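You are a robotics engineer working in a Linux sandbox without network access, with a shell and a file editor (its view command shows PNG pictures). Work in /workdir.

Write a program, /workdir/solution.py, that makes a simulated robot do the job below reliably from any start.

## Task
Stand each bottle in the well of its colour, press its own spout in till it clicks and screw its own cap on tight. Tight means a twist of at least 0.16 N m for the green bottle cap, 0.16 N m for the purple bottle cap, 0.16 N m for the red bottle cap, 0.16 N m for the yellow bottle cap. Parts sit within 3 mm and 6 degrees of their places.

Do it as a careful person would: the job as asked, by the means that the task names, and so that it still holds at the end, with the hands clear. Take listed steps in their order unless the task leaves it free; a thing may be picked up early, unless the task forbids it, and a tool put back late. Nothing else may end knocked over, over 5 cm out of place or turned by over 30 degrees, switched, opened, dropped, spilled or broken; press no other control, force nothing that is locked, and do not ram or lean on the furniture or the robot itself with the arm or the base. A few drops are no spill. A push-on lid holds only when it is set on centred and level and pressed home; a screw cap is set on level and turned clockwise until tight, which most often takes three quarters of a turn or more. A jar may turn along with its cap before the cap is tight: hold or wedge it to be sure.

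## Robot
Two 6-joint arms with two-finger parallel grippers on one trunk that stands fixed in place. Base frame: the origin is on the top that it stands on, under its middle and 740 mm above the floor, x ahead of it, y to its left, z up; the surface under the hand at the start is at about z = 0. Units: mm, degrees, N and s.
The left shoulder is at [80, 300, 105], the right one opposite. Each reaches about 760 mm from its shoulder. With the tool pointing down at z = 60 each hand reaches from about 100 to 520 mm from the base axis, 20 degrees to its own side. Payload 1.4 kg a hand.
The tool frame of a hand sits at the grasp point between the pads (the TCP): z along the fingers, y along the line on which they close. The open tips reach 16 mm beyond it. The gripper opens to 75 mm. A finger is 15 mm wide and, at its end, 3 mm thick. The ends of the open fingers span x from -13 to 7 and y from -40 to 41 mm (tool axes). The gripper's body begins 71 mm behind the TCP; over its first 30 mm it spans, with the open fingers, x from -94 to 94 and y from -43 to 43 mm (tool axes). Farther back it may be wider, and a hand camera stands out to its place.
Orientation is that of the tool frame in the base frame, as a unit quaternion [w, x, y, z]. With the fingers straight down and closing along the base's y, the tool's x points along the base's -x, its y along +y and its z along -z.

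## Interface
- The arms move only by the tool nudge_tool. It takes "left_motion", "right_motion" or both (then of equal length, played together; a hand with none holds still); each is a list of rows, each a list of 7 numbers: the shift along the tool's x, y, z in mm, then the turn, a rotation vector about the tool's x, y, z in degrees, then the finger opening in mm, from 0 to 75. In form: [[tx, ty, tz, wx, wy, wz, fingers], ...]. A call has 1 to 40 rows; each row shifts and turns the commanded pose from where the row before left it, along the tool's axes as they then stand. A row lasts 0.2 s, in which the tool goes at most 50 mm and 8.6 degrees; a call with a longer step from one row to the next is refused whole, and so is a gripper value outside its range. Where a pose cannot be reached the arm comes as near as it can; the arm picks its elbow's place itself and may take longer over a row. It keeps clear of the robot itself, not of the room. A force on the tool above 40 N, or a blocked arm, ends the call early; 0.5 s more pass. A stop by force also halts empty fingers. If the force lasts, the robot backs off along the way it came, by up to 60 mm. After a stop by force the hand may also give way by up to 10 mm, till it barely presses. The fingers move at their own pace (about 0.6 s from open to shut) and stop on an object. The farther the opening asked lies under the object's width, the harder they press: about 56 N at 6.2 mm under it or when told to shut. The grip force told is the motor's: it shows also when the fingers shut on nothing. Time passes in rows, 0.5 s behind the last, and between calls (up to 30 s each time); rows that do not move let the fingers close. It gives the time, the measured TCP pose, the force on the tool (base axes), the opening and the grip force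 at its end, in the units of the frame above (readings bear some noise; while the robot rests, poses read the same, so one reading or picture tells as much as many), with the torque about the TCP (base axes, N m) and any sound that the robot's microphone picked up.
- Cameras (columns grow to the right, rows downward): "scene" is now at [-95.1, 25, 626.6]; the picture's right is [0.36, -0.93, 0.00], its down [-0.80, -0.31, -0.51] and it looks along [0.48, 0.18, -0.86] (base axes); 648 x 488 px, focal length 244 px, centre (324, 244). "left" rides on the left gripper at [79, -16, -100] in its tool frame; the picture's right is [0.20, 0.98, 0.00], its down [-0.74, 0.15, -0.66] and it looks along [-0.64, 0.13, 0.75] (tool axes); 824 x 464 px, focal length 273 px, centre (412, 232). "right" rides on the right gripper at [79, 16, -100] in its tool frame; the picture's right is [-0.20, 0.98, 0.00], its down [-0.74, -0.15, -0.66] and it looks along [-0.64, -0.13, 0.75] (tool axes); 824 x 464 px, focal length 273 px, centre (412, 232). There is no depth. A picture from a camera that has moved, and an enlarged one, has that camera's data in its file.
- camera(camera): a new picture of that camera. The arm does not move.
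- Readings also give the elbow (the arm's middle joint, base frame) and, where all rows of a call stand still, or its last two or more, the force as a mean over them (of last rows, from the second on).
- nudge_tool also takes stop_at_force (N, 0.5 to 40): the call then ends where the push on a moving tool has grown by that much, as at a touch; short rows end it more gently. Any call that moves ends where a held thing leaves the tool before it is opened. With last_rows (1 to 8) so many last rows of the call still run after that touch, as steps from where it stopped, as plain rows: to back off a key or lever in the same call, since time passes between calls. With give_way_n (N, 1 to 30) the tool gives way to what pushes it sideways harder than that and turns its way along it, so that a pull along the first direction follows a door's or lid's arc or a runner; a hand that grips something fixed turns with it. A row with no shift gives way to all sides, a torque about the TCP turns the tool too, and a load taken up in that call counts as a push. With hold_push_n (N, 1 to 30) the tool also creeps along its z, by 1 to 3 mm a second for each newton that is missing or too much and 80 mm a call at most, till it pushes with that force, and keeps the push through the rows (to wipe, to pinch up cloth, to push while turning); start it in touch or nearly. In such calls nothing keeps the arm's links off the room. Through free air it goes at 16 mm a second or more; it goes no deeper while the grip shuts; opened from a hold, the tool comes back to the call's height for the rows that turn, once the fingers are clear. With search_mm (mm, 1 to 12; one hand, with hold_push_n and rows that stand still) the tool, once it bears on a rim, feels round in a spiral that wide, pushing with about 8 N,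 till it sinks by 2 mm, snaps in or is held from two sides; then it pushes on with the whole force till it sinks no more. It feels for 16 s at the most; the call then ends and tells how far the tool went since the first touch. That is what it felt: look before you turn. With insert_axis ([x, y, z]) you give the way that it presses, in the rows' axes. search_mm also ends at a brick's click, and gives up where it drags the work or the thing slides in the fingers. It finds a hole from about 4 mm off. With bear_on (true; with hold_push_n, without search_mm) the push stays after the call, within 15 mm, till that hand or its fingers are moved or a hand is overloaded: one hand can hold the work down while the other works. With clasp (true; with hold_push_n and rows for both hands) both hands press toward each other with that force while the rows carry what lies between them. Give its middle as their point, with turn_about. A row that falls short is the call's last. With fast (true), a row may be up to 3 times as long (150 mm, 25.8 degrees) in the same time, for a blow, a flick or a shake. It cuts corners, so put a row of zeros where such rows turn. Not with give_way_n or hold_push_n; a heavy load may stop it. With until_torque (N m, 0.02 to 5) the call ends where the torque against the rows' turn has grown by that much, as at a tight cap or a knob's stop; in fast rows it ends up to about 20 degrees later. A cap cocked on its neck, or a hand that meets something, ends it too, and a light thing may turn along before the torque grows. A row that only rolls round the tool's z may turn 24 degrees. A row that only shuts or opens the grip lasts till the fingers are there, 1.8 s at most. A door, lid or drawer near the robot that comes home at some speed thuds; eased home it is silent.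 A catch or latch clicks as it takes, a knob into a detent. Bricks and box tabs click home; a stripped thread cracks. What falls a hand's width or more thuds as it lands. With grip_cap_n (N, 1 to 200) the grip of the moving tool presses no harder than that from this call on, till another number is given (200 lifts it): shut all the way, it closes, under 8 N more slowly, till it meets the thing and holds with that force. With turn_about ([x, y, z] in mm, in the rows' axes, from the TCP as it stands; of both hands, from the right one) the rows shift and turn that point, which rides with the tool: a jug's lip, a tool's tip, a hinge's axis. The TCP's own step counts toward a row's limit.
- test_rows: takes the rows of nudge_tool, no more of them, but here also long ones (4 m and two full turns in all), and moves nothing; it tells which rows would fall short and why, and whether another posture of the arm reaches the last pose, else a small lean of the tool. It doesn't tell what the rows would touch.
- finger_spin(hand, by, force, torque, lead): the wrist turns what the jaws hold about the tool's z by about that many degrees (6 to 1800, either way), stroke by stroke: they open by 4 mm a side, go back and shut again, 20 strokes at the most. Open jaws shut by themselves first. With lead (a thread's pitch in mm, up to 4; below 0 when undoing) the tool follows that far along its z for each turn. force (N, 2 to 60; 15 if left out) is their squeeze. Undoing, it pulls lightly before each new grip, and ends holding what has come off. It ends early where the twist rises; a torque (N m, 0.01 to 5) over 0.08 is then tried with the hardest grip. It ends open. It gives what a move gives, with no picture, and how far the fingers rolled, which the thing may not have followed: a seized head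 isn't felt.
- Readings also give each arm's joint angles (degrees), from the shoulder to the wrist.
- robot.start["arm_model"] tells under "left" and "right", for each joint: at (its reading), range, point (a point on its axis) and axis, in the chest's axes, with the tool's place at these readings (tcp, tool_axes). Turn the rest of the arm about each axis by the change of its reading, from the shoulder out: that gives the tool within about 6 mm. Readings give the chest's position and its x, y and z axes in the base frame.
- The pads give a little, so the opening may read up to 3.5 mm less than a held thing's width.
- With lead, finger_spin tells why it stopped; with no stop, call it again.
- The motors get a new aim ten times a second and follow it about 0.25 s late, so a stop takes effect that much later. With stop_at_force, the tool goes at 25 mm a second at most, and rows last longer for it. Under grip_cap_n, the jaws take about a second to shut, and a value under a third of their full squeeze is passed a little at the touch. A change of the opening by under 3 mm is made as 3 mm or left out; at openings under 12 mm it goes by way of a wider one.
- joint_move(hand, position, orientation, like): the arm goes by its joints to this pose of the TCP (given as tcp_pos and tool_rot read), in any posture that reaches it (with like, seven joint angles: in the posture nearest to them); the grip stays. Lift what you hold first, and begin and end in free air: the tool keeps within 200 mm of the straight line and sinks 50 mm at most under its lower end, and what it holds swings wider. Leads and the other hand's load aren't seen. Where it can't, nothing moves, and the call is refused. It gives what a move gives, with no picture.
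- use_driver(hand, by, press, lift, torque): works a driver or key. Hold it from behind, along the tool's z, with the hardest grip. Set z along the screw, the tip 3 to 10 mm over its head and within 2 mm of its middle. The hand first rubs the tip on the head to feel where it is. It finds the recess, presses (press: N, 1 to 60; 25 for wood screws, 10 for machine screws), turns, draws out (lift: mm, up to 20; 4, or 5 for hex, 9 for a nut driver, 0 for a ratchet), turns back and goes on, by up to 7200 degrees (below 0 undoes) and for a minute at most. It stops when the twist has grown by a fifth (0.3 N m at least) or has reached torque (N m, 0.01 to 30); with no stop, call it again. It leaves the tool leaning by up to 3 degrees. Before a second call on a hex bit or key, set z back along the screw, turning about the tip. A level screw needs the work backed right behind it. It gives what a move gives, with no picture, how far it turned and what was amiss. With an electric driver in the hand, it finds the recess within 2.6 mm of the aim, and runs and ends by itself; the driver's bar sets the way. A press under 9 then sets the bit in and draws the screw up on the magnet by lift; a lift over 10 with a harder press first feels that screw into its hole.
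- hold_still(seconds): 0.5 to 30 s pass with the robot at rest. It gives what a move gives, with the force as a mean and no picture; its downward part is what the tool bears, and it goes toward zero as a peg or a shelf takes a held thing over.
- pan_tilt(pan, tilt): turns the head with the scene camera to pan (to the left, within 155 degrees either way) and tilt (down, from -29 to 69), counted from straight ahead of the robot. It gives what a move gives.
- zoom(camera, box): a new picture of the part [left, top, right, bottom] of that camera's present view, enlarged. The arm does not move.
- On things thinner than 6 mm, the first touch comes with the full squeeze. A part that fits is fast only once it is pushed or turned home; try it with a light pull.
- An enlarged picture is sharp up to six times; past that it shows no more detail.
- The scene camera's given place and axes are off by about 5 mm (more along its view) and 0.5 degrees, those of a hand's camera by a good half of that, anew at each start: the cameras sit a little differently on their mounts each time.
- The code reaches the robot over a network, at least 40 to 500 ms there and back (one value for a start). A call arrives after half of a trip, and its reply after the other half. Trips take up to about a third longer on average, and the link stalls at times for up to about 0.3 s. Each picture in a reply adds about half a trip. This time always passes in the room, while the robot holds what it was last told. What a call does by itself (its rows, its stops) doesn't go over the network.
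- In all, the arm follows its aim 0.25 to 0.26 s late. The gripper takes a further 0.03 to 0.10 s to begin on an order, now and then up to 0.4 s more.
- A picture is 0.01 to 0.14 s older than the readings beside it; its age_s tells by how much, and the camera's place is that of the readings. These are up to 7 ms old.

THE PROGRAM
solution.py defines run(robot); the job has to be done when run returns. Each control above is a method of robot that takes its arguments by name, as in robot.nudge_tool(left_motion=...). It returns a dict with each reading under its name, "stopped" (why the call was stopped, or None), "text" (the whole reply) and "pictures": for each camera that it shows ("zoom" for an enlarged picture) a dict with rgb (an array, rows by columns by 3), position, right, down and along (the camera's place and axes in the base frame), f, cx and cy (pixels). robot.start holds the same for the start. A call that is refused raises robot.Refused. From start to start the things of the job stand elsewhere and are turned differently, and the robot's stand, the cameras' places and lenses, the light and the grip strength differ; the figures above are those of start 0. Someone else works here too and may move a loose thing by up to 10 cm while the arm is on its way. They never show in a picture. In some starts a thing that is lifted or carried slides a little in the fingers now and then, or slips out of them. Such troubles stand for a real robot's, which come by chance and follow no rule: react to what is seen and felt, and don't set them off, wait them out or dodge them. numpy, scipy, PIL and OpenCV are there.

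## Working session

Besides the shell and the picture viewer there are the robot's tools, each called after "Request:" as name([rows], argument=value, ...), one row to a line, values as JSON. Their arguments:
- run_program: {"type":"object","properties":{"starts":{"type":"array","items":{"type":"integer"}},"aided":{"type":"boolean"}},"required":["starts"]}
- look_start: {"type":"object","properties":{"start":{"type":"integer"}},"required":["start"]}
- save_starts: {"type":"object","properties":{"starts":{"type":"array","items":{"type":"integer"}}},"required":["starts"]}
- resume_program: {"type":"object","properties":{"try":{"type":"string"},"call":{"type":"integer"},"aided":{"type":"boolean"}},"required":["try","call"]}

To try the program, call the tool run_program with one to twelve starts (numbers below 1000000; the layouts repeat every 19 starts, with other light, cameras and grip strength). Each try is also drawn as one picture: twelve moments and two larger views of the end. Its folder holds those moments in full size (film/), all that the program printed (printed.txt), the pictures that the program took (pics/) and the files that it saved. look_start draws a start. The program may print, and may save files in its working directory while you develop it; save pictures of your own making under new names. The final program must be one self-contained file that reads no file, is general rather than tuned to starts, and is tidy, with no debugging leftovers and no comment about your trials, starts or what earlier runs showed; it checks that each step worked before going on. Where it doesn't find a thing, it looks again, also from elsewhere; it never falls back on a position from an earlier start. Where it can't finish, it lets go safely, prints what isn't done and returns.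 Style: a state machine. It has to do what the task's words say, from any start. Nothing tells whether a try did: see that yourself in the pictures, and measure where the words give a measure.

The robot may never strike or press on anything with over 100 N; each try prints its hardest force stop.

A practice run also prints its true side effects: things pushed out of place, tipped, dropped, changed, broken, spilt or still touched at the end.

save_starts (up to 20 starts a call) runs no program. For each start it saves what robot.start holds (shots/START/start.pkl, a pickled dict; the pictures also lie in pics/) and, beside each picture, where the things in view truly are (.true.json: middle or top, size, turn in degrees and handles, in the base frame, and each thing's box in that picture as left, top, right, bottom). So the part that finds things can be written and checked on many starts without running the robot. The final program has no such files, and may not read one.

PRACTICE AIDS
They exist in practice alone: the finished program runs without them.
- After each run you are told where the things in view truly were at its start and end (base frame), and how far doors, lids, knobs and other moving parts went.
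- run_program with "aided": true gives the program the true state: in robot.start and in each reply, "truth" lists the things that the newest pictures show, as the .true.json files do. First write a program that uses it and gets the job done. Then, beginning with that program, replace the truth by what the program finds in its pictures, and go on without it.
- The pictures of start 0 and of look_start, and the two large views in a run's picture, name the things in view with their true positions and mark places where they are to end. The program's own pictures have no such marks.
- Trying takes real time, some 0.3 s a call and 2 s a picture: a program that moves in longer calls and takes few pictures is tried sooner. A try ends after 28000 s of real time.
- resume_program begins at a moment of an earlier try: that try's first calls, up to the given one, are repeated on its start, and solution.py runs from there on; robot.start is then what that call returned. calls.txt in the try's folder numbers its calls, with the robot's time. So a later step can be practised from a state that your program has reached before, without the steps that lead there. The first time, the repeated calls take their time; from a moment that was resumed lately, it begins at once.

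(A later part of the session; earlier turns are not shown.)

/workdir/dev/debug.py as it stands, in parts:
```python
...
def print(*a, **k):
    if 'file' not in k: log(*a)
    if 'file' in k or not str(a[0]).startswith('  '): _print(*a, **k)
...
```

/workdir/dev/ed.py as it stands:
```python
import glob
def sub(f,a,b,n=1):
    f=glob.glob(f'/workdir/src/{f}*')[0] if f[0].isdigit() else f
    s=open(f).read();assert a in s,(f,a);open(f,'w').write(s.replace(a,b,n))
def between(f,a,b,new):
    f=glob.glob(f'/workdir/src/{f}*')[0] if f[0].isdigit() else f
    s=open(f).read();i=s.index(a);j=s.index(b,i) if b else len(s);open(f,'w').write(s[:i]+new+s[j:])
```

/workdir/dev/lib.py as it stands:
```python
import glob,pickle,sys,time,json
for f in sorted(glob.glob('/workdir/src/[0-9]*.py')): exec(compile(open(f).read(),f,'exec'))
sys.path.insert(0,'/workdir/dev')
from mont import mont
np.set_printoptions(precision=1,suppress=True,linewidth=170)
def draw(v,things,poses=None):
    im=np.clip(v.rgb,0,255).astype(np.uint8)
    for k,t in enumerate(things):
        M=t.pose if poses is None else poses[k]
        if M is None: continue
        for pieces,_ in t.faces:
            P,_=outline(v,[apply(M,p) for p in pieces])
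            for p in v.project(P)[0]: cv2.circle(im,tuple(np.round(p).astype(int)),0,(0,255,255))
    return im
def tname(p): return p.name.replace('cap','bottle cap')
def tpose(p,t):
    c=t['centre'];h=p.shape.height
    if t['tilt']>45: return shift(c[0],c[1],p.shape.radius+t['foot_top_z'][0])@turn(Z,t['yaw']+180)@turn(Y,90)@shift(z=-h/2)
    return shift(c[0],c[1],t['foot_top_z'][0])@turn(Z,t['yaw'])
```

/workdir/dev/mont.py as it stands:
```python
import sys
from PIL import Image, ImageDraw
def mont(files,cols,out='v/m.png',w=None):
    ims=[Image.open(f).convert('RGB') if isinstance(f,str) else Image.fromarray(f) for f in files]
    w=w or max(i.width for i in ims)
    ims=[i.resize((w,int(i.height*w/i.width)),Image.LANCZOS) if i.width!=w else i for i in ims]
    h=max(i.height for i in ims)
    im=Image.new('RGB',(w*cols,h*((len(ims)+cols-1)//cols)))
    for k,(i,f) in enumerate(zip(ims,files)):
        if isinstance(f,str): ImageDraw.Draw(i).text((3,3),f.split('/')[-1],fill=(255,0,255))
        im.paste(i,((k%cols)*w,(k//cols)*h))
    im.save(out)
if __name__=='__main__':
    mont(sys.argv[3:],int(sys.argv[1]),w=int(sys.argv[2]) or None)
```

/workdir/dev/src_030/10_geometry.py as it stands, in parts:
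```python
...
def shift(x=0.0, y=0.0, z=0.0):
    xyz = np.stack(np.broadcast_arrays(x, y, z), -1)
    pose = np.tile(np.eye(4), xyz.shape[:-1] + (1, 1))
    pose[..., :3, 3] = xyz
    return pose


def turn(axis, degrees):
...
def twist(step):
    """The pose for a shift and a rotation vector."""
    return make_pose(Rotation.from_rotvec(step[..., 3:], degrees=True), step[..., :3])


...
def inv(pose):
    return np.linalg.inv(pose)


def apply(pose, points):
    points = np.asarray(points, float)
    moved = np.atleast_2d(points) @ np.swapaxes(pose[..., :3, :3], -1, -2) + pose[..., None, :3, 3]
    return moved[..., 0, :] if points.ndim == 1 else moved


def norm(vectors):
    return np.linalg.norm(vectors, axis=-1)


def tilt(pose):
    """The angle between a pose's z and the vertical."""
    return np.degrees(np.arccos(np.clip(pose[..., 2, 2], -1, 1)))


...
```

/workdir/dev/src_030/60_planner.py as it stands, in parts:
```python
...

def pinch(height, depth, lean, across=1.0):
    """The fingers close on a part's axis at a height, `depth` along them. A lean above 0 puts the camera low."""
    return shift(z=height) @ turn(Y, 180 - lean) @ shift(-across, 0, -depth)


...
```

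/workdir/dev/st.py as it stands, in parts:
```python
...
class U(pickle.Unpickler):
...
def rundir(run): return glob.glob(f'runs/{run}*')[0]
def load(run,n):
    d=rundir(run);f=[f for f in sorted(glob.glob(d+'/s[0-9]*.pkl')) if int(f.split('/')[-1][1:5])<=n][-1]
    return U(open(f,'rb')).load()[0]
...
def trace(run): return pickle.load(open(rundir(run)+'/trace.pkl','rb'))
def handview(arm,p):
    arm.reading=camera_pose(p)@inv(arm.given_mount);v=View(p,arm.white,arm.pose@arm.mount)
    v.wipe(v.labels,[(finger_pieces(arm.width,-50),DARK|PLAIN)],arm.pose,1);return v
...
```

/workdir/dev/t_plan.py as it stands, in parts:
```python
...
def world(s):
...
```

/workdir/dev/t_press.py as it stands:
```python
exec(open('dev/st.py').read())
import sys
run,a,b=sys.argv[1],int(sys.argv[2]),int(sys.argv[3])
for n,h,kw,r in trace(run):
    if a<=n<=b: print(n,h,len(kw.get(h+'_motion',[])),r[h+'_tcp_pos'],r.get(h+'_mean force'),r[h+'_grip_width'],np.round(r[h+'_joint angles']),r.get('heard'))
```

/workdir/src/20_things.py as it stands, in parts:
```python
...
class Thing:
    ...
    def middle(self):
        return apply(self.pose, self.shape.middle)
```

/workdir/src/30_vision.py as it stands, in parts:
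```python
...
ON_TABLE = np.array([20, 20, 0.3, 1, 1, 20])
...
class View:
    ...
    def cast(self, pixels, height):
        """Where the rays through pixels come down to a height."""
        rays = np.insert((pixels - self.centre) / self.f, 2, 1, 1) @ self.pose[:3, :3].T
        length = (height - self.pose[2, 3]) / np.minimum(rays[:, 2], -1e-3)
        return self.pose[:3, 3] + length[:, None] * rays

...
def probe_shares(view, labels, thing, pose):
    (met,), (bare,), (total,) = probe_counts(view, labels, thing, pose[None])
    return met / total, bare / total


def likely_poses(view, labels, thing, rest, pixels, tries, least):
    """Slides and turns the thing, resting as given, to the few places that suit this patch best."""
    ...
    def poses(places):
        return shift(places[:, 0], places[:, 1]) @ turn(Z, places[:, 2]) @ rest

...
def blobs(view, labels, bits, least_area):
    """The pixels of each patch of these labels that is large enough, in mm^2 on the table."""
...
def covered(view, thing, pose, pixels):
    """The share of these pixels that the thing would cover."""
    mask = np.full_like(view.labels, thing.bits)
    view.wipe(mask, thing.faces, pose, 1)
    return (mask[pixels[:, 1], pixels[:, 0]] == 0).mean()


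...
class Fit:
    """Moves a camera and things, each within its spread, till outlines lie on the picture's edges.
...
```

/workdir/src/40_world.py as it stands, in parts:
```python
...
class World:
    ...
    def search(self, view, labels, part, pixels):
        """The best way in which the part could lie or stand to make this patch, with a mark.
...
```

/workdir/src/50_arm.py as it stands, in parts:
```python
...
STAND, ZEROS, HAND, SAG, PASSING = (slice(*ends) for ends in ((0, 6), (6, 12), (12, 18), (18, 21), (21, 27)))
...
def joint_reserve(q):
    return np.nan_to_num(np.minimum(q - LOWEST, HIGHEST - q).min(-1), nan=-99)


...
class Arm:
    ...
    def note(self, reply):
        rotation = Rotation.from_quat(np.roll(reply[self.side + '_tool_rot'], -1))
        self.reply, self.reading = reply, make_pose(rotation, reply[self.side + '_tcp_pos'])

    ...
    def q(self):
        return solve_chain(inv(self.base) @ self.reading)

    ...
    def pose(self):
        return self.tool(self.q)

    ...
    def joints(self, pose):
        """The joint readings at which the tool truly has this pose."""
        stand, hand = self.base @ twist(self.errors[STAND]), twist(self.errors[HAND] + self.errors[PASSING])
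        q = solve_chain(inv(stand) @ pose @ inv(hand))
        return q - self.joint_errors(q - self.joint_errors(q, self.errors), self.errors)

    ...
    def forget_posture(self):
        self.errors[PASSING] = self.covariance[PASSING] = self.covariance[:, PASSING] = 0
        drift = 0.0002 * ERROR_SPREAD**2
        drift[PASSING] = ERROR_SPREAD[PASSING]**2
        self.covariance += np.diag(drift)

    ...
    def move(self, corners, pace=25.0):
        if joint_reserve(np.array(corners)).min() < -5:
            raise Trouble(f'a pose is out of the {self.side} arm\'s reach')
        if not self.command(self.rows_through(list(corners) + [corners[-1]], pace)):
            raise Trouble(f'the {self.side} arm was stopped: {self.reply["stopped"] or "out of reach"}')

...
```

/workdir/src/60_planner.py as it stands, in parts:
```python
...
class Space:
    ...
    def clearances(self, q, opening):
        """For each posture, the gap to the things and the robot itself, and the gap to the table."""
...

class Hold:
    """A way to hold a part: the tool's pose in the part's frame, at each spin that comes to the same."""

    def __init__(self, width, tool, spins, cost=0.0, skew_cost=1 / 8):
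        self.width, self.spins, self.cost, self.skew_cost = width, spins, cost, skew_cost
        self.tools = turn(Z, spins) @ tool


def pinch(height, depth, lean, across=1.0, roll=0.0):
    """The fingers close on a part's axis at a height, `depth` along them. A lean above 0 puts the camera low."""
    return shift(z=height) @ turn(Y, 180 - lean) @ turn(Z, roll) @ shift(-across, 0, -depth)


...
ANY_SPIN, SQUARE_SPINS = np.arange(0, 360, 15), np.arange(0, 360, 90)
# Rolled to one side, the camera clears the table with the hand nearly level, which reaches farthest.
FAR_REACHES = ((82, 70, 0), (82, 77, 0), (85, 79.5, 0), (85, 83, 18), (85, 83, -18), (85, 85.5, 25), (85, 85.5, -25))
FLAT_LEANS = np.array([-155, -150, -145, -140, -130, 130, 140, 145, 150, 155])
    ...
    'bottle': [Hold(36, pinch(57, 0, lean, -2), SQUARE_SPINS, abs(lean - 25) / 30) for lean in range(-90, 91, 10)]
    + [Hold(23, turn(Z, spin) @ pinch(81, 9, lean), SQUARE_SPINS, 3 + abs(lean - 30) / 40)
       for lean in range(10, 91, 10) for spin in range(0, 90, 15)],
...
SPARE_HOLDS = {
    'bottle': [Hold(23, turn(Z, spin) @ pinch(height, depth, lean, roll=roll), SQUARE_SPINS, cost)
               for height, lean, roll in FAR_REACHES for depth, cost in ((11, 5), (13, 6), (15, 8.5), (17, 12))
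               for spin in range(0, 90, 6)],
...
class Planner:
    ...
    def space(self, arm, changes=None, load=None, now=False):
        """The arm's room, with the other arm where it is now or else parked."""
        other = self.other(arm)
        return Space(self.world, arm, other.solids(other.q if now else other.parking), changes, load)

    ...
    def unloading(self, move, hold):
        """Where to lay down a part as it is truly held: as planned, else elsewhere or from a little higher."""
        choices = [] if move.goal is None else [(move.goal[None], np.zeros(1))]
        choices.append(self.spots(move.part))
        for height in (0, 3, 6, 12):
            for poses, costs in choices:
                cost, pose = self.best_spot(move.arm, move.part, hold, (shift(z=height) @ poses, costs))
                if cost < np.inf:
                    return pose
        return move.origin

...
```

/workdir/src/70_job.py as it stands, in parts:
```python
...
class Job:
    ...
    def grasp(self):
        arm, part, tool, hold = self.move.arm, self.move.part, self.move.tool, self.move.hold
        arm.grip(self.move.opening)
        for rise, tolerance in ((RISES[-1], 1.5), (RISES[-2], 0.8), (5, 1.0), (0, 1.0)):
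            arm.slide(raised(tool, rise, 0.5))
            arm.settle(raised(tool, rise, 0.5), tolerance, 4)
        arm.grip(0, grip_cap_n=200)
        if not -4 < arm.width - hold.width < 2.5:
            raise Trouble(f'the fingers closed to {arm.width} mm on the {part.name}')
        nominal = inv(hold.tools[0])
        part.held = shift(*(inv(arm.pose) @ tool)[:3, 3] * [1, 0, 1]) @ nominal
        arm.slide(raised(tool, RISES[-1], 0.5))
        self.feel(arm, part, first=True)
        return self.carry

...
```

```bash
cd /workdir && cut -c1-190 runs/032_start61/log.txt | grep -v "rack:.*board" | head -50; python dev/t_press.py 032_start61 205 250 | cut -c1-130 | awk '$3>0' | tail -32; python dev/mont.py 3 500 $(ls runs/032_start61/d*.jpg | sed -n 2,13p)
```

```text
[205] == choose t=0 cpu=1
[207] == approach yellow bottle left stage cost 18.8 w23 o39.0 pitch 11 t=0 cpu=6
[210] fit [-0.   0.1 -0.6 -0.   0.2  0. ] [1.  1.  0.7] yellow bottle:0.70
[213] fit [-0.3 -0.1 -1.3 -0.   0.2  0. ] [0.9 1.1 0.5] yellow bottle:0.66
[215] fit [-0.1 -0.  -0.5 -0.   0.1  0. ] [0.9 1.1 0.5] yellow bottle:0.88
[215] == grasp yellow bottle left stage cost 21.0 w23 o37.0 pitch 6 t=0 cpu=9
[230] grasp: the fingers closed to 17.2 mm on the yellow bottle
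[230] == recover t=402 cpu=9
[233] fit [-0.  0. -0.  0. -0.  0.] [0.9 1.1 0.8] 
[233] == choose t=0 cpu=9
[235] changed yellow bottle [813.3 486.1  44.4] [807.6 462.   43.9] dot 1.0 ev 0.00
[235] == approach yellow bottle left stage cost 14.8 w23 o37.0 pitch 11 t=0 cpu=13
[238] fit [ 0.  -0.   0.1  0.  -0.   0. ] [1.  1.1 0.7] yellow bottle:0.71
[241] fit [-0.1 -0.1 -0.4 -0.   0.   0. ] [1.  1.2 0.5] yellow bottle:0.86
[241] == grasp yellow bottle left stage cost 17.6 w23 o37.0 pitch 11 t=0 cpu=17
[258] fit [ 0.  0. -0. -0. -0. -0.] [0. 0. 0.] yellow bottle:0.91[-2.  -0.5  1.8]
[258] fit [ 0.  0. -0. -0.  0. -0.] [0. 0. 0.] yellow bottle:0.91[-1.9 -0.5  1.5]
[258] fit [ 0.  0. -0. -0.  0. -0.] [0. 0. 0.] yellow bottle:0.93[-8.7 -0.5 -0.1]
[258] fit [-0.  0. -0. -0. -0. -0.] [0. 0. 0.] yellow bottle:0.91[ 5.  -0.5  3.1]
[258] == carry t=0 cpu=17
[259] == lay_down t=465 cpu=19
[260] fit [ 0. -0. -0.  0. -0.  0.] [0. 0. 0.] yellow bottle:0.86[-0.4  0.2  0.3]
[260] fit [ 0. -0. -0.  0. -0.  0.] [0. 0. 0.] yellow bottle:0.87[-0.2  0.2  0.7]
[260] fit [ 0. -0. -0.  0.  0.  0.] [0. 0. 0.] yellow bottle:0.85[-7.   0.2 -0.8]
[260] fit [-0. -0. -0.  0. -0.  0.] [0. 0. 0.] yellow bottle:0.48[0.7 0.3 0.9]
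[268] fit [ 0.6  0.1  0.9  0.1 -0.2  0.1] [1.  1.  0.7] green cap:0.86 red spout:0.75
[268] == choose t=0 cpu=19
[270] == approach yellow bottle right  cost 2.1 w36 o50.0 pitch 60 t=0 cpu=20
[272] fit [ 0.2  0.3  1.1  0.2 -0.2  0. ] [0.3 0.5 0.4] rack:0.36 purple bottle:0.32 red bottle:0.57 yellow bottle:0.57 green cap:0.73 red spout:0.69 yellow spout:0.72
[275] fit [-0.6  0.6  1.   0.1  0.1  0.2] [0.3 0.4 0.4] rack:0.64 green bottle:0.00 purple bottle:0.13 red bottle:0.31 yellow bottle:0.92 green cap:0.59 red spout:0.51
[275] == grasp yellow bottle right  cost 2.4 w36 o50.0 pitch 60 t=0 cpu=21
[292] fit [-0. -0.  0.  0.  0.  0.] [0. 0. 0.] yellow bottle:0.70[-0.2  0.2 -0.5]
[292] fit [-0. -0.  0.  0.  0.  0.] [0. 0. 0.] yellow bottle:0.69[-0.3  0.2 -0.4]
[292] fit [ 0. -0.  0.  0.  0.  0.] [0. 0. 0.] yellow bottle:0.70[-3.9  0.1 -6.3]
[292] fit [-0. -0. -0.  0. -0.  0.] [0. 0. 0.] yellow bottle:0.70[3.2 0.2 5.5]
[292] == carry t=0 cpu=21
214 left 5 [786.2, 471.8, 119.6] [3.22, 1.01, 0.56] 39.4 [-16.  67.   0.  40. -10.  83.  15.] None
216 left 2 [787.0, 473.1, 121.0] None 39.4 [-16.  68.   0.  39. -10.  83.  16.] None
217 left 2 [786.5, 475.1, 120.2] None 39.4 [-16.  68.   0.  40. -10.  83.  15.] None
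218 left 2 [785.5, 475.9, 114.2] None 39.4 [-16.  68.   0.  40. -11.  82.  15.] None
219 left 2 [785.5, 475.9, 113.9] None 39.4 [-16.  68.   0.  40. -11.  82.  15.] None
220 left 2 [785.9, 476.4, 112.9] None 39.4 [-16.  68.   0.  40. -10.  83.  16.] None
221 left 4 [792.3, 478.0, 101.4] None 39.4 [-16.  72.   0.  35.  -9.  83.  16.] None
222 left 2 [793.3, 478.0, 101.7] None 39.4 [-16.  72.   0.  34.  -9.  83.  16.] None
223 left 2 [793.3, 478.0, 101.8] None 39.4 [-16.  72.   0.  34.  -9.  83.  16.] None
224 left 2 [793.5, 477.5, 103.1] None 39.4 [-16.  72.   0.  34. -10.  82.  16.] None
225 left 2 [792.6, 477.0, 97.8] None 39.4 [-16.  72.   0.  35. -10.  82.  16.] None
226 left 4 [800.7, 478.0, 86.3] None 39.4 [-16.  78.   0.  26.  -7.  82.  16.] None
227 left 2 [802.7, 478.8, 79.3] None 39.4 [-16.  82.   0.  20.  -5.  82.  16.] None
228 left 2 [803.3, 478.8, 78.7] None 39.4 [-16.  82.   0.  20.  -4.  83.  16.] None
229 left 2 [803.3, 478.2, 80.6] None 39.4 [-16.  82.   0.  19.  -3.  83.  16.] None
230 left 3 [804.3, 480.1, 84.6] [1.69, 0.58, -0.33] 17.2 [-16.  82.   0.  20.  -5.  83.  15.] None
231 left 3 [803.5, 478.8, 83.2] [-1.53, -0.4, 0.55] 37.1 [-16.  82.   0.  19.  -4.  83.  15.] None
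232 left 7 [785.4, 475.9, 100.8] None 37.1 [-16.  69.   0.  40. -10.  83.  15.] None
234 left 33 [162.3, 460.8, 205.6] [1.15, 0.61, 1.5] 37.1 [-58. -19.   0. 101.  82.  90.   0.] None
236 left 3 [162.2, 460.6, 205.7] [0.16, 0.62, 0.93] 75.0 [-58. -19.   0. 101.  82.  90.   0.] None
237 left 30 [713.0, 451.2, 131.0] [-3.19, -0.39, 0.3] 75.0 [ -6.  62.   0.  30.  34. 107. -56.] None
239 left 3 [713.2, 451.4, 127.6] [1.42, 0.05, 0.46] 37.1 [ -6.  62.   0.  31.  33. 107. -56.] None
240 left 12 [783.0, 450.7, 119.5] [1.69, -0.02, 0.81] 37.1 [-11.  66.   0.  38.  -2.  93.  -0.] None
242 left 2 [782.7, 450.8, 119.0] None 37.1 [-11.  66.   0.  38.  -1.  93.  -0.] None
243 left 2 [782.3, 452.0, 117.4] None 37.1 [-11.  66.   0.  38.  -2.  93.  -1.] None
244 left 2 [781.9, 451.9, 115.5] None 37.1 [-11.  66.   0.  39.  -2.  93.  -1.] None
245 left 4 [787.7, 453.3, 98.3] None 37.1 [-11.  69.   0.  35.  -2.  93.  -1.] None
246 left 2 [789.5, 453.4, 99.1] None 37.1 [-11.  70.   0.  34.  -1.  93.  -1.] None
247 left 2 [789.4, 454.1, 99.1] None 37.1 [-11.  70.   0.  34.  -1.  93.  -1.] None
248 left 2 [789.5, 454.6, 99.3] None 37.1 [-11.  70.   0.  34.  -1.  93.  -1.] None
249 left 4 [796.8, 456.7, 86.9] None 37.1 [-11.  76.   0.  25.   2.  93.  -1.] None
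250 left 2 [797.0, 456.9, 86.2] None 37.1 [-11.  76.   0.  24.   2.  93.  -1.] None
```

View /workdir/v/m.png

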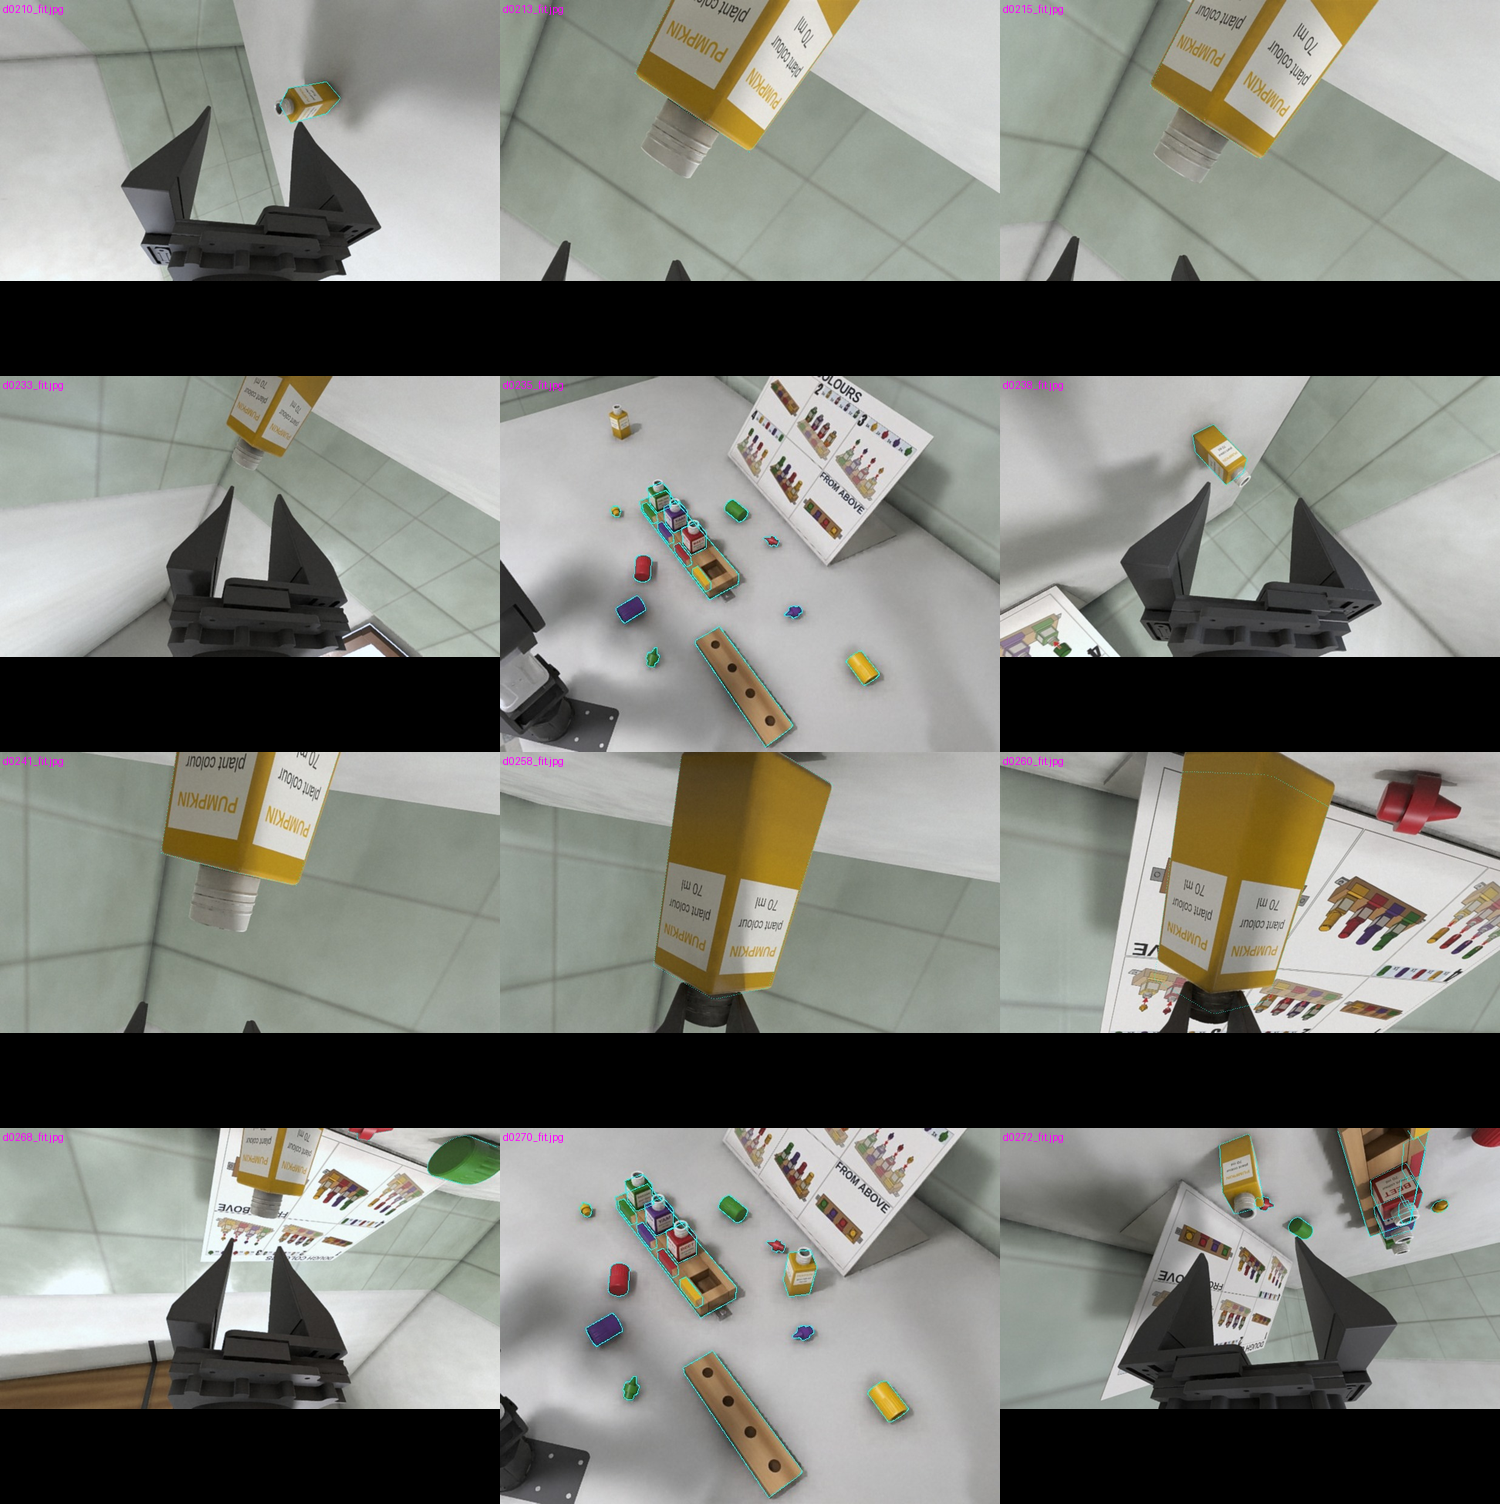

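```bash
cd /workdir && cat > dev/t_neck.py <<'EOF'
exec(open('dev/st.py').read())
for d in sorted(glob.glob('runs/03[0-9]_*'))+sorted(glob.glob('runs/025_*')):
    G=sorted(glob.glob(d+'/s[0-9]*_grasp.pkl'));T=None
    for g in G:
        j=U(open(g,'rb')).load()[0];m=j.move;p=m.part;a=m.arm
        if m.hold.width!=23: continue
        T=T or pickle.load(open(d+'/trace.pkl','rb'));n0=int(g[-14:-10])
        i=next(i for i,(n,h,kw,r) in enumerate(T) if n>n0 and 'grip_cap_n' in kw)
        a.note(T[i-1][3]);rel=inv(a.pose)@p.pose
        t=-rel[0,3]/rel[0,2]
        print(d[5:],n0,p.name,'width',T[i][3][a.side+'_grip_width'],'axis at x=0: height',round(t,1),apply(rel,[0,0,t]),'roll',np.degrees(np.arcsin(a.pose[2,1])).round(0),'pitch',round(tilt(a.pose)-90),'elbow',a.q[2].round(0),'dist',norm(apply(inv(a.base@twist(a.errors[STAND])),p.middle)[:2]).round(1))
EOF
python dev/t_neck.py; python -c "
import pickle;s=pickle.load(open('/workdir/shots/4/start.pkl','rb'));print([(j['range']) for j in s['arm_model']['left']['joints']] if 'joints' in s['arm_model']['left'] else s['arm_model']['left'])"
```

```text
030_start45 189 yellow bottle width 20.9 axis at x=0: height 82.3 [0.  0.1 8.5] roll 1.0 pitch 17 elbow -35.0 dist 720.8
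030_start47 178 purple bottle width 21.2 axis at x=0: height 81.9 [ 0.  -0.   9.1] roll -0.0 pitch 18 elbow -43.0 dist 718.7
030_start49 181 purple bottle width 20.5 axis at x=0: height 81.5 [ 0.  -0.5  8.9] roll -0.0 pitch 19 elbow -59.0 dist 738.1
031_start42 209 yellow bottle width 0.0 axis at x=0: height 83.8 [ 0.  -0.9 17.5] roll 0.0 pitch 9 elbow -62.0 dist 775.0
032_start61 215 yellow bottle width 17.2 axis at x=0: height 85.2 [ 0.  -0.1 16.4] roll -17.0 pitch 6 elbow -72.0 dist 780.8
032_start61 241 yellow bottle width 19.2 axis at x=0: height 83.2 [ 0.   0.4 16.4] roll 0.0 pitch 11 elbow -70.0 dist 772.7
025_start26 172 yellow bottle width 20.9 axis at x=0: height 81.6 [ 0.  -0.   8.7] roll 1.0 pitch 18 elbow -37.0 dist 722.0
025_start28 178 purple bottle width 19.4 axis at x=0: height 82.4 [ 0.  -0.4  8.6] roll 0.0 pitch 19 elbow -48.0 dist 727.6
025_start30 260 purple bottle width 21.1 axis at x=0: height 80.6 [ 0.  -0.2  8.9] roll 0.0 pitch 19 elbow -54.0 dist 732.2
{'at': [0.36, 25.82, 0.0, 75.84, 80.0, 89.85, 0.31], 'range': [[-148.0, 173.0], [-88.0, 118.0], [0.0, 0.0], [2.0, 175.0], [-88.0, 88.0], [2.0, 178.0], [-118.0, 118.0]], 'point': [[60.0, 300.0, -40.9], [80.0, 299.8, 0.0], [80.0, 299.8, 0.0], [195.0, 299.1, 237.7], [447.0, 297.5, 247.0], [484.4, 297.3, 171.9], [443.9, 297.5, 137.7]], 'axis': [[0.0, 0.0, -1.0], [0.0063, 1.0, 0.0], [0.0, 0.0, 0.0], [0.0063, 1.0, 0.0], [0.0063, 1.0, 0.0], [0.9996, -0.0063, -0.0287], [0.0287, 0.0024, 0.9996]], 'slides': [False, False, False, False, False, False, False], 'tcp': [396.1, 297.2, 8.0], 'tool_axes': [[-0.9996, 0.0009, 0.0287], [0.0008, 1.0, -0.0025], [-0.0287, -0.0024, -0.9996]]}
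```

```bash
cd /workdir && cat > dev/t_far7.py <<'EOF'
exec(open('dev/st.py').read())
for run,n in(('032_start61',215),('031_start42',260),('031_start80',260),('031_start99',260)):
    k=load(run,n);a=k.arms[0];p=k.world.parts['bottle','yellow'];sp=k.planner.space(a,{p:None})
    print(run,norm(apply(inv(a.base@twist(a.errors[STAND])),p.middle)[:2]).round(1))
    for h,lean,roll in((85,79.5,0),(88,81,0),(85,83,-18),(85,85.5,-25),(85,88,-30),(85,90,-35)):
        out='-'
        for depth in range(6,24):
            T=p.pose@turn(Z,np.arange(0,360,3))@pinch(h,depth,lean,roll=roll);q=a.joints(T);ok=(joint_reserve(q)>.5)
            if ok.any(): out=depth,np.ravel(sp.clearances(q[ok][:1],37)),q[ok][0];break
        print('  ',h,lean,roll,*out)
EOF
python dev/t_far7.py
```

```text
032_start61 780.8
   85 79.5 0 21 [40.  2.] [ 12.9  79.6 -70.    0.9   1.9   1.4]
   88 81 0 19 [40.  1.] [ 13.7  79.1 -68.1  -1.9  -1.9   2. ]
   85 83 -18 14 [40.   0.7] [ 14.2  81.4 -69.4  -4.9   0.5 -16.4]
   85 85.5 -25 9 [40.   0.3] [ 13.   83.  -69.7  -8.8   7.6 -24. ]
   85 88 -30 6 [40.  -0.2] [ 14.2  84.7 -70.3 -12.3   3.4 -28.5]
   85 90 -35 6 [40.   1.1] [ 15.4  85.  -68.6 -16.4  -0.8 -33.4]
031_start42 783.7
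   85 79.5 0 -
   88 81 0 21 [40.   1.1] [ 13.3  80.3 -70.   -1.2   0.    1.6]
   85 83 -18 16 [40.   0.9] [ 13.7  81.8 -69.6  -5.3   2.6 -16.7]
   85 85.5 -25 12 [40.   0.5] [ 14.2  83.1 -69.2  -9.6   2.1 -23.6]
   85 88 -30 8 [40.  -0.2] [ 13.7  85.1 -70.4 -12.9   5.6 -28.6]
   85 90 -35 6 [40.   1.2] [ 13.1  85.9 -69.5 -16.7   9.2 -33.4]
031_start80 780.0
   85 79.5 0 19 [40.   0.9] [ 13.6  79.1 -68.1  -0.8  -1.9   2.3]
   88 81 0 16 [40.  -0.2] [ 13.6  80.1 -69.2  -2.2  -2.    2.3]
   85 83 -18 11 [40.  -0.3] [ 13.2  82.1 -70.   -5.5   4.3 -16.6]
   85 85.5 -25 7 [40.  -0.5] [ 13.7  83.6 -70.3  -9.3   3.8 -23.4]
   85 88 -30 6 [40.  -0.9] [ 14.9  83.7 -67.5 -14.5  -0.4 -28.2]
   85 90 -35 6 [40.   0.4] [ 16.   85.6 -69.  -16.9  -4.6 -33.2]
031_start99 782.2
   85 79.5 0 -
   88 81 0 22 [40.   2.5] [ 14.2  79.8 -70.3   0.4  -4.2   2.5]
   85 83 -18 17 [40.   1.7] [ 13.8  80.7 -68.7  -4.1   2.  -16.5]
   85 85.5 -25 12 [40.   1.1] [ 13.5  82.5 -69.3  -7.9   5.3 -23.8]
   85 88 -30 9 [40.   0.3] [ 13.8  83.3 -68.  -12.4   4.9 -28.6]
   85 90 -35 6 [40.   1.6] [ 13.3  85.3 -69.7 -14.8   8.3 -33.4]
```

```bash
cd /workdir && cat > /tmp/e.py <<'EOF'
exec(open('dev/ed.py').read())
sub('60',"def pinch(height, depth, lean, across=1.0, roll=0.0):","def pinch(height, depth, lean, across=1.0):")
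sub('60'," @ turn(Z, roll) @ shift(-across, 0, -depth)"," @ shift(-across, 0, -depth)")
between('60',"class Hold:","def pinch(",'''class Hold:
    """A way to hold a part: the tool's pose in the part's frame, at each spin that comes to the same.

    The hand may come to it rolled; the part then tilts into the hold as the fingers close.
    """

    def __init__(self, width, tool, spins, cost=0.0, skew_cost=1 / 8, roll=0.0):
        self.width, self.spins, self.cost, self.skew_cost = width, spins, cost, skew_cost
        self.held, self.tools = inv(tool), turn(Z, spins) @ tool @ turn(Z, roll)


''')
sub('60',"FAR_REACHES = ((82, 70, 0), (82, 77, 0), (85, 79.5, 0), (85, 83, 18), (85, 83, -18), (85, 85.5, 25), (85, 85.5, -25))",
 "FAR_REACHES = ((82, 70, 0), (82, 77, 0), (85, 79.5, 0), (85, 82.3, 18), (85, 82.3, -18), (85, 84.8, 25), (85, 84.8, -25))")
sub('60',"[Hold(23, turn(Z, spin) @ pinch(height, depth, lean, roll=roll), SQUARE_SPINS, cost)","[Hold(21.5, turn(Z, spin) @ pinch(height, depth, lean), SQUARE_SPINS, cost, roll=roll)")
sub('60',"((11, 5), (13, 6), (15, 8.5), (17, 12))","((10, 4), (12, 5.5), (14, 8.5), (16, 14))")
sub('60',"[Hold(23, turn(Z, spin) @ pinch(81, 9, lean)","[Hold(21.5, turn(Z, spin) @ pinch(81, 9, lean)")
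sub('60',"for height in (0, 3, 6, 12):","for height in range(0, 16, 3):")
sub('70',"""        nominal = inv(hold.tools[0])
        part.held = shift(*(inv(arm.pose) @ tool)[:3, 3] * [1, 0, 1]) @ nominal
""","""        part.held = shift(*(inv(arm.pose) @ tool)[:3, 3] * [1, 0, 1]) @ hold.held
""")
EOF
python /tmp/e.py; python build.py --resume 031_start61 205 --stop "G['n']>210 and state=='choose' or G['n']>290"
```

```text
['/workdir/runs/031_start61/s0205_choose.pkl']
```

Request:
resume_program(try="031_start61", call=205)

```text
start 61: the program ran to its end; ended at 393 s after 9 calls; force stops 0; side effects: none; picture: runs/033_start61/film.png
truly, at the start (base frame, mm): green bottle middle [294.0, 461.0, 44.0], turned 31.0 degrees; purple bottle middle [659.0, 442.0, 44.0], turned -116.0 degrees; red bottle middle [363.0, 351.0, 44.0], turned 180.0 degrees; green spout middle [297.0, 141.0, 11.0], turned -116.0 degrees; green bottle cap middle [560.0, 96.0, 16.0], turned 51.0 degrees; purple spout middle [324.0, -50.0, 11.0], turned -56.0 degrees; purple bottle cap middle [264.0, 241.0, 16.0], turned 139.0 degrees; red spout middle [492.0, 9.0, 11.0], turned -106.0 degrees; red bottle cap middle [359.0, 249.0, 16.0], turned 14.0 degrees; yellow spout middle [509.0, 365.0, 11.0], turned -144.0 degrees; yellow bottle cap middle [237.0, -170.0, 16.0], turned -142.0 degrees; spout board middle [175.0, 23.0, 8.0], turned -135.0 degrees; bottle leaflet middle [675.0, -52.0, 133.0], turned -141.0 degrees
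truly, at the end (base frame, mm): green bottle middle [527.0, 262.0, 52.0], turned -45.0 degrees; purple bottle middle [477.0, 211.0, 52.0], turned -136.0 degrees; red bottle middle [426.0, 160.0, 52.0], turned 134.0 degrees; yellow bottle middle [812.0, 481.0, 44.0], turned 74.0 degrees; green spout middle [186.0, 175.0, 12.0], turned -123.0 degrees; green bottle cap middle [560.0, 96.0, 16.0], turned 51.0 degrees; purple spout middle [324.0, -50.0, 11.0], turned -56.0 degrees; purple bottle cap middle [264.0, 241.0, 16.0], turned 139.0 degrees; red spout middle [492.0, 9.0, 11.0], turned -106.0 degrees; red bottle cap middle [359.0, 249.0, 16.0], turned 14.0 degrees; yellow spout middle [509.0, 365.0, 11.0], turned -144.0 degrees; yellow bottle cap middle [237.0, -170.0, 16.0], turned -142.0 degrees
calls 214 done gb pb rb
```

```bash
cd /workdir && d=$(ls -d runs/*_start61 | tail -1); cut -c1-150 $d/log.txt | grep -v "rack:.*board" | head -40; sed -i "s/glob.glob('runs\/03\[0-9\]_\*'))+sorted(glob.glob('runs\/025_\*'))/glob.glob('runs\/'+sys.argv[1]+'*'))/; s/width!=23/width!=21.5/" dev/t_neck.py; python dev/t_neck.py $(basename $d); python dev/mont.py 3 500 $(ls $d/d*.jpg | sed -n 3,8p)
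```

```text
[205] == choose t=0 cpu=1
[207] == approach yellow bottle left stage cost 28.2 w21.5 o37.5 pitch 2 t=0 cpu=3
[210] fit [ 0.4 -0.3  2.   0.1 -0.4  0. ] [1.  1.1 0.7] yellow bottle:0.60
[210] == choose t=0 cpu=4
[212] == approach yellow bottle left stage cost 18.4 w21.5 o37.5 pitch 11 t=0 cpu=9
[214] fit [ 0.  0. -0.  0. -0.  0.] [1.  1.1 0.9] 
[214] == choose t=0 cpu=9
```

View /workdir/v/m.png

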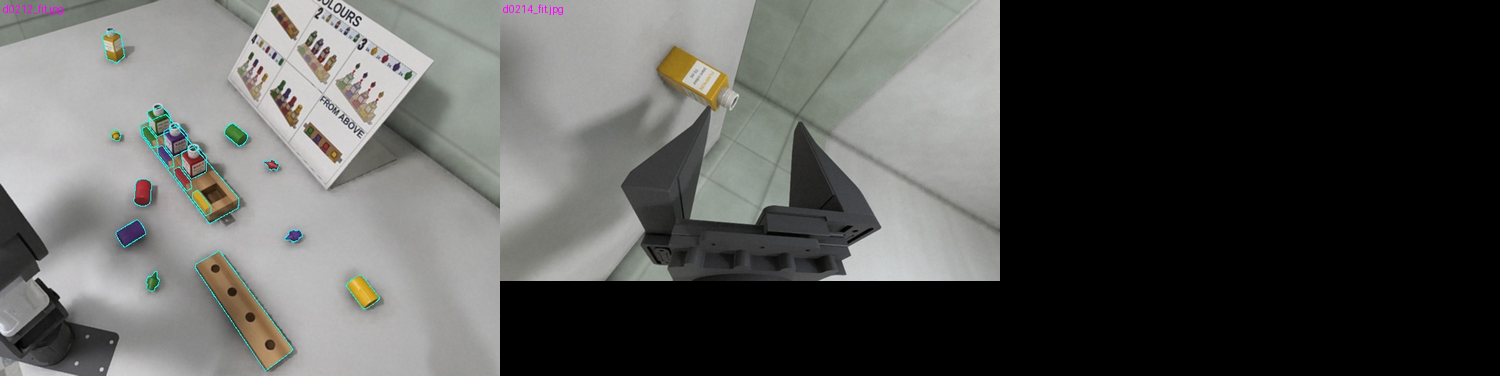

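```bash
cd /workdir && cat > dev/t_far8.py <<'EOF'
exec(open('dev/st.py').read())
for n in(207,210,212,214):
    j=load('033_start61',n);p=j.world.parts['bottle','yellow'];print(n,None if p.pose is None else (p.middle,tilt(p.pose).round(1),p.seen_from))
j=load('033_start61',212);a=j.arms[0];p=j.world.parts['bottle','yellow'];a.reply['left_grip_width']=75
import json
d=rundir('033_start61');F=sorted(glob.glob(d+'/pics/*left*.json'));print(F)
pic=json.load(open(F[-1]));pic['rgb']=np.array(Image.open(F[-1][:-4]+'png').convert('RGB'))
a.forget_posture();v=handview(a,pic);print(v.pose[:3,3],probe_shares(v,v.labels,p,p.pose))
for px in blobs(v,v.labels,p.bits,400):
    print(len(px),v.cast(px,44).mean(0),j.world.search(v,v.labels,p,px)[0])
    for P in likely_poses(v,v.labels,p,np.eye(4),px,1500,.3)+[p.pose]:
        f=Fit(v,[(p,P,ON_TABLE)],reaches=(3,2,1,1));print(P[:3,3],f.poses[0][:3,3],tilt(f.poses[0]),f.agreement,probe_shares(v,v.labels,p,f.poses[0]),covered(v,p,f.poses[0],px))
EOF
python dev/t_far8.py
```

```text
207 (array([810.9, 482.3,  43.8]), np.float64(3.4), np.float64(1176.8073309417082))
210 (array([813.1, 485.4,  43.6]), np.float64(3.6), np.float64(224.41114514663))
212 (array([813.1, 485.4,  43.6]), np.float64(3.6), np.float64(224.41114514663))
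214 (array([822.9, 486.4,  43.5]), np.float64(3.3), np.float64(227.09195071270787))
['runs/033_start61/pics/241_left.json', 'runs/033_start61/pics/246_left.json', 'runs/033_start61/pics/251_left.json']
[615.7 472.  135.2] (np.float64(0.5023094425472533), np.float64(0.33539858034891423))
3651 [800.1 486.2  44. ] 1.5013950423845814
[830.6 486.2   0. ] [828.  487.3  -0. ] 2.0559105672766336 [np.float64(0.41430208115271816)] (np.float64(0.9705538525716279), np.float64(0.006543573334914668)) 0.9594631607778691
[830.1 486.    0. ] [828.  487.3  -0. ] 2.0453964845708525 [np.float64(0.4134034122135556)] (np.float64(0.970283966182801), np.float64(0.006603548091788009)) 0.9594631607778691
[830.2 487.4   0. ] [828.2 487.4  -0. ] 2.0179995576366467 [np.float64(0.4102235644370257)] (np.float64(0.9714685047224554), np.float64(0.006340317276489741)) 0.958641468090934
[828.3 487.2   0. ] [823.1 486.4   0.2] 0.5708694468412226 [np.float64(0.47067217567640707)] (np.float64(0.9729144427073414), np.float64(0.007738711389344678)) 0.9986305121884416
[814.7 487.6  -0.4] [824.1 488.7  -0.4] 3.3467110289510313 [np.float64(0.44819707609931336)] (np.float64(0.9980868262089141), np.float64(0.001913103100994089)) 0.9923308682552725
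```

```bash
cd /workdir && python - <<'EOF'
import json,glob,collections
C=collections.defaultdict(list)
for f in glob.glob('shots/*/pics/000_scene.true.json'):
    d=json.load(open(f));d=d if isinstance(d,list) else d.get('things',d)
    for t in d:
        if 'tilt' in t: C[t['name'].split(' ',1)[1]].append((round(t['tilt']),round(t['centre'][2])))
for k,v in C.items(): print(k,collections.Counter(v))
EOF
python - <<'EOF'
exec(open('/workdir/dev/st.py').read())
import collections
C=collections.defaultdict(list)
for g in sorted(glob.glob('runs/030_*/s[0-9]*_grasp.pkl')):
    p=U(open(g,'rb')).load()[0].move.part;C[p.kind].append((tilt(p.pose),p.middle[2]))
for k,v in C.items():
    v=np.array(v)
    for m in(v[:,0]<45,v[:,0]>45):
        if m.any(): print(k,m.sum(),np.percentile(v[m,0],[0,5,25,50,75,95,100]),np.percentile(v[m,1],[0,5,50,95,100]))
EOF
```

```text
bottle Counter({(0, 44): 90})
spout Counter({(90, 11): 92, (0, 24): 2})
bottle cap Counter({(90, 16): 96})
board Counter({(0, 8): 24})
leaflet Counter({(0, 133): 23})
cap 60 [88.6 89.1 89.7 90.  90.5 91.4 92. ] [15.1 15.3 15.9 16.4 16.8]
bottle 47 [0.3 0.6 1.1 1.9 2.5 3.  3.2] [42.6 43.1 43.7 44.7 45.3]
spout 2 [0.1 0.1 0.4 0.7 1.  1.2 1.3] [16.5 16.8 20.2 23.7 24. ]
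spout 63 [88.2 88.8 89.9 90.6 91.1 91.8 92.6] [ 9.9 10.2 10.4 10.7 10.9]
```

```bash
cd /workdir && awk -F'[][]' '$2>=176 && $2<=206' runs/031_start61/log.txt | cut -c1-150 | grep -v "rack:.*board"; grep -n "green spout" runs/031_start61/log.txt | awk -F'[][]' '$2>256' | cut -c1-170 | head; python dev/mont.py 3 500 $(ls runs/031_start61/d01[89]*.jpg runs/031_start61/d020[0-5]*.jpg| tail -6)
```

```text
[176] changed yellow bottle [823.6 485.7  43.8] [811.2 482.6  43.8] dot 1.0 ev 0.00
[176] found green spout [357.8 176.9  10.3] tilt 90 ev 0.00
[176] == approach green spout left stage cost 11.5 w20.4 o34.4 pitch 70 t=0 cpu=32
[179] fit [ 0.2 -0.6  0.6 -0.  -0.1 -0.1] [0.4 0.4 0.2] rack:0.54 red bottle:0.36 green cap:0.76 purple cap:0.93 red cap:0.90 green spout:0.92 red spo
[182] fit [ 0.4  0.5 -0.1 -0.  -0.1  0.1] [0.4 0.4 0.6] rack:0.73 green spout:0.80
[182] == grasp green spout left stage cost 5.9 w20.4 o34.4 pitch 70 t=0 cpu=33
[192] fit [ 0.  0. -0. -0. -0. -0.] [0. 0. 0.] green spout:0.34[-0.  -0.1  0.2]
[192] fit [ 0.  0. -0. -0.  0. -0.] [0. 0. 0.] green spout:0.34[-1.8 -0.1  2.1]
[192] fit [ 0. -0.  0.  0.  0.  0.] [0. 0. 0.] green spout:0.16[-3.2  0.  -2.1]
[192] fit [-0.  0. -0. -0. -0. -0.] [0. 0. 0.] green spout:0.35[4.1 0.  5.3]
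[192] == carry t=0 cpu=33
[193] == lay_down t=342 cpu=34
[194] fit [-0. -0.  0.  0. -0.  0.] [0. 0. 0.] green spout:0.65[ 0.8  0.  -0.6]
[194] fit [-0.  0.  0. -0. -0.  0.] [0. 0. 0.] green spout:0.65[ 1.1 -0.1 -1.3]
[194] fit [ 0.  0.  0. -0.  0. -0.] [0. 0. 0.] green spout:0.66[-5.4 -0.1 -3.8]
[194] fit [-0.  0. -0. -0. -0.  0.] [0. 0. 0.] green spout:0.64[ 7.6 -0.1  1.2]
[205] fit [ 0.1  0.1  0.2 -0.1  0.   0. ] [0.8 0.8 0.5] board:0.92 purple cap:0.64 green spout:0.95 purple spout:0.97 yellow spout:0.67
[205] == choose t=0 cpu=35
216:[316] fit [ 0.1  0.2  1.5  0.   0.1 -0.1] [0.8 0.9 0.9] rack:0.41 board:0.60 green bottle:0.40 purple bottle:0.44 red bottle:0.35 yellow bottle:0.68 green cap:0.98 pu
217:[316] == approach green spout left  cost 4.3 w20.4 o34.4 pitch 80 t=0 cpu=89
218:[319] fit [-0.1 -0.4 -0.3  0.1 -0.3 -0.1] [0.4 0.6 0.5] rack:0.41 board:0.97 purple cap:0.63 red cap:0.86 green spout:0.98
219:[322] fit [-0.   0.  -0.1 -0.  -0.   0. ] [0.8 0.8 0.6] green spout:0.77
220:[322] == grasp green spout left  cost 4.3 w20.4 o34.4 pitch 80 t=0 cpu=90
221:[331] fit [ 0.  0.  0. -0.  0. -0.] [0. 0. 0.] green spout:0.49[-0.2 -0.2 -0.2]
222:[331] fit [-0.  0.  0. -0.  0. -0.] [0. 0. 0.] green spout:0.60[ 1.  -0.5 -1. ]
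223:[331] fit [ 0.  0.  0. -0.  0. -0.] [0. 0. 0.] green spout:0.62[-6.8 -0.2  1. ]
224:[331] fit [-0.  0.  0. -0. -0. -0.] [0. 0. 0.] green spout:0.60[ 7.8 -0.5  0.3]
228:[338] fit [ 0. -0.  0.  0.  0.  0.] [0. 0. 0.] green spout:0.54[-0.1 -0.  -0.2]
```

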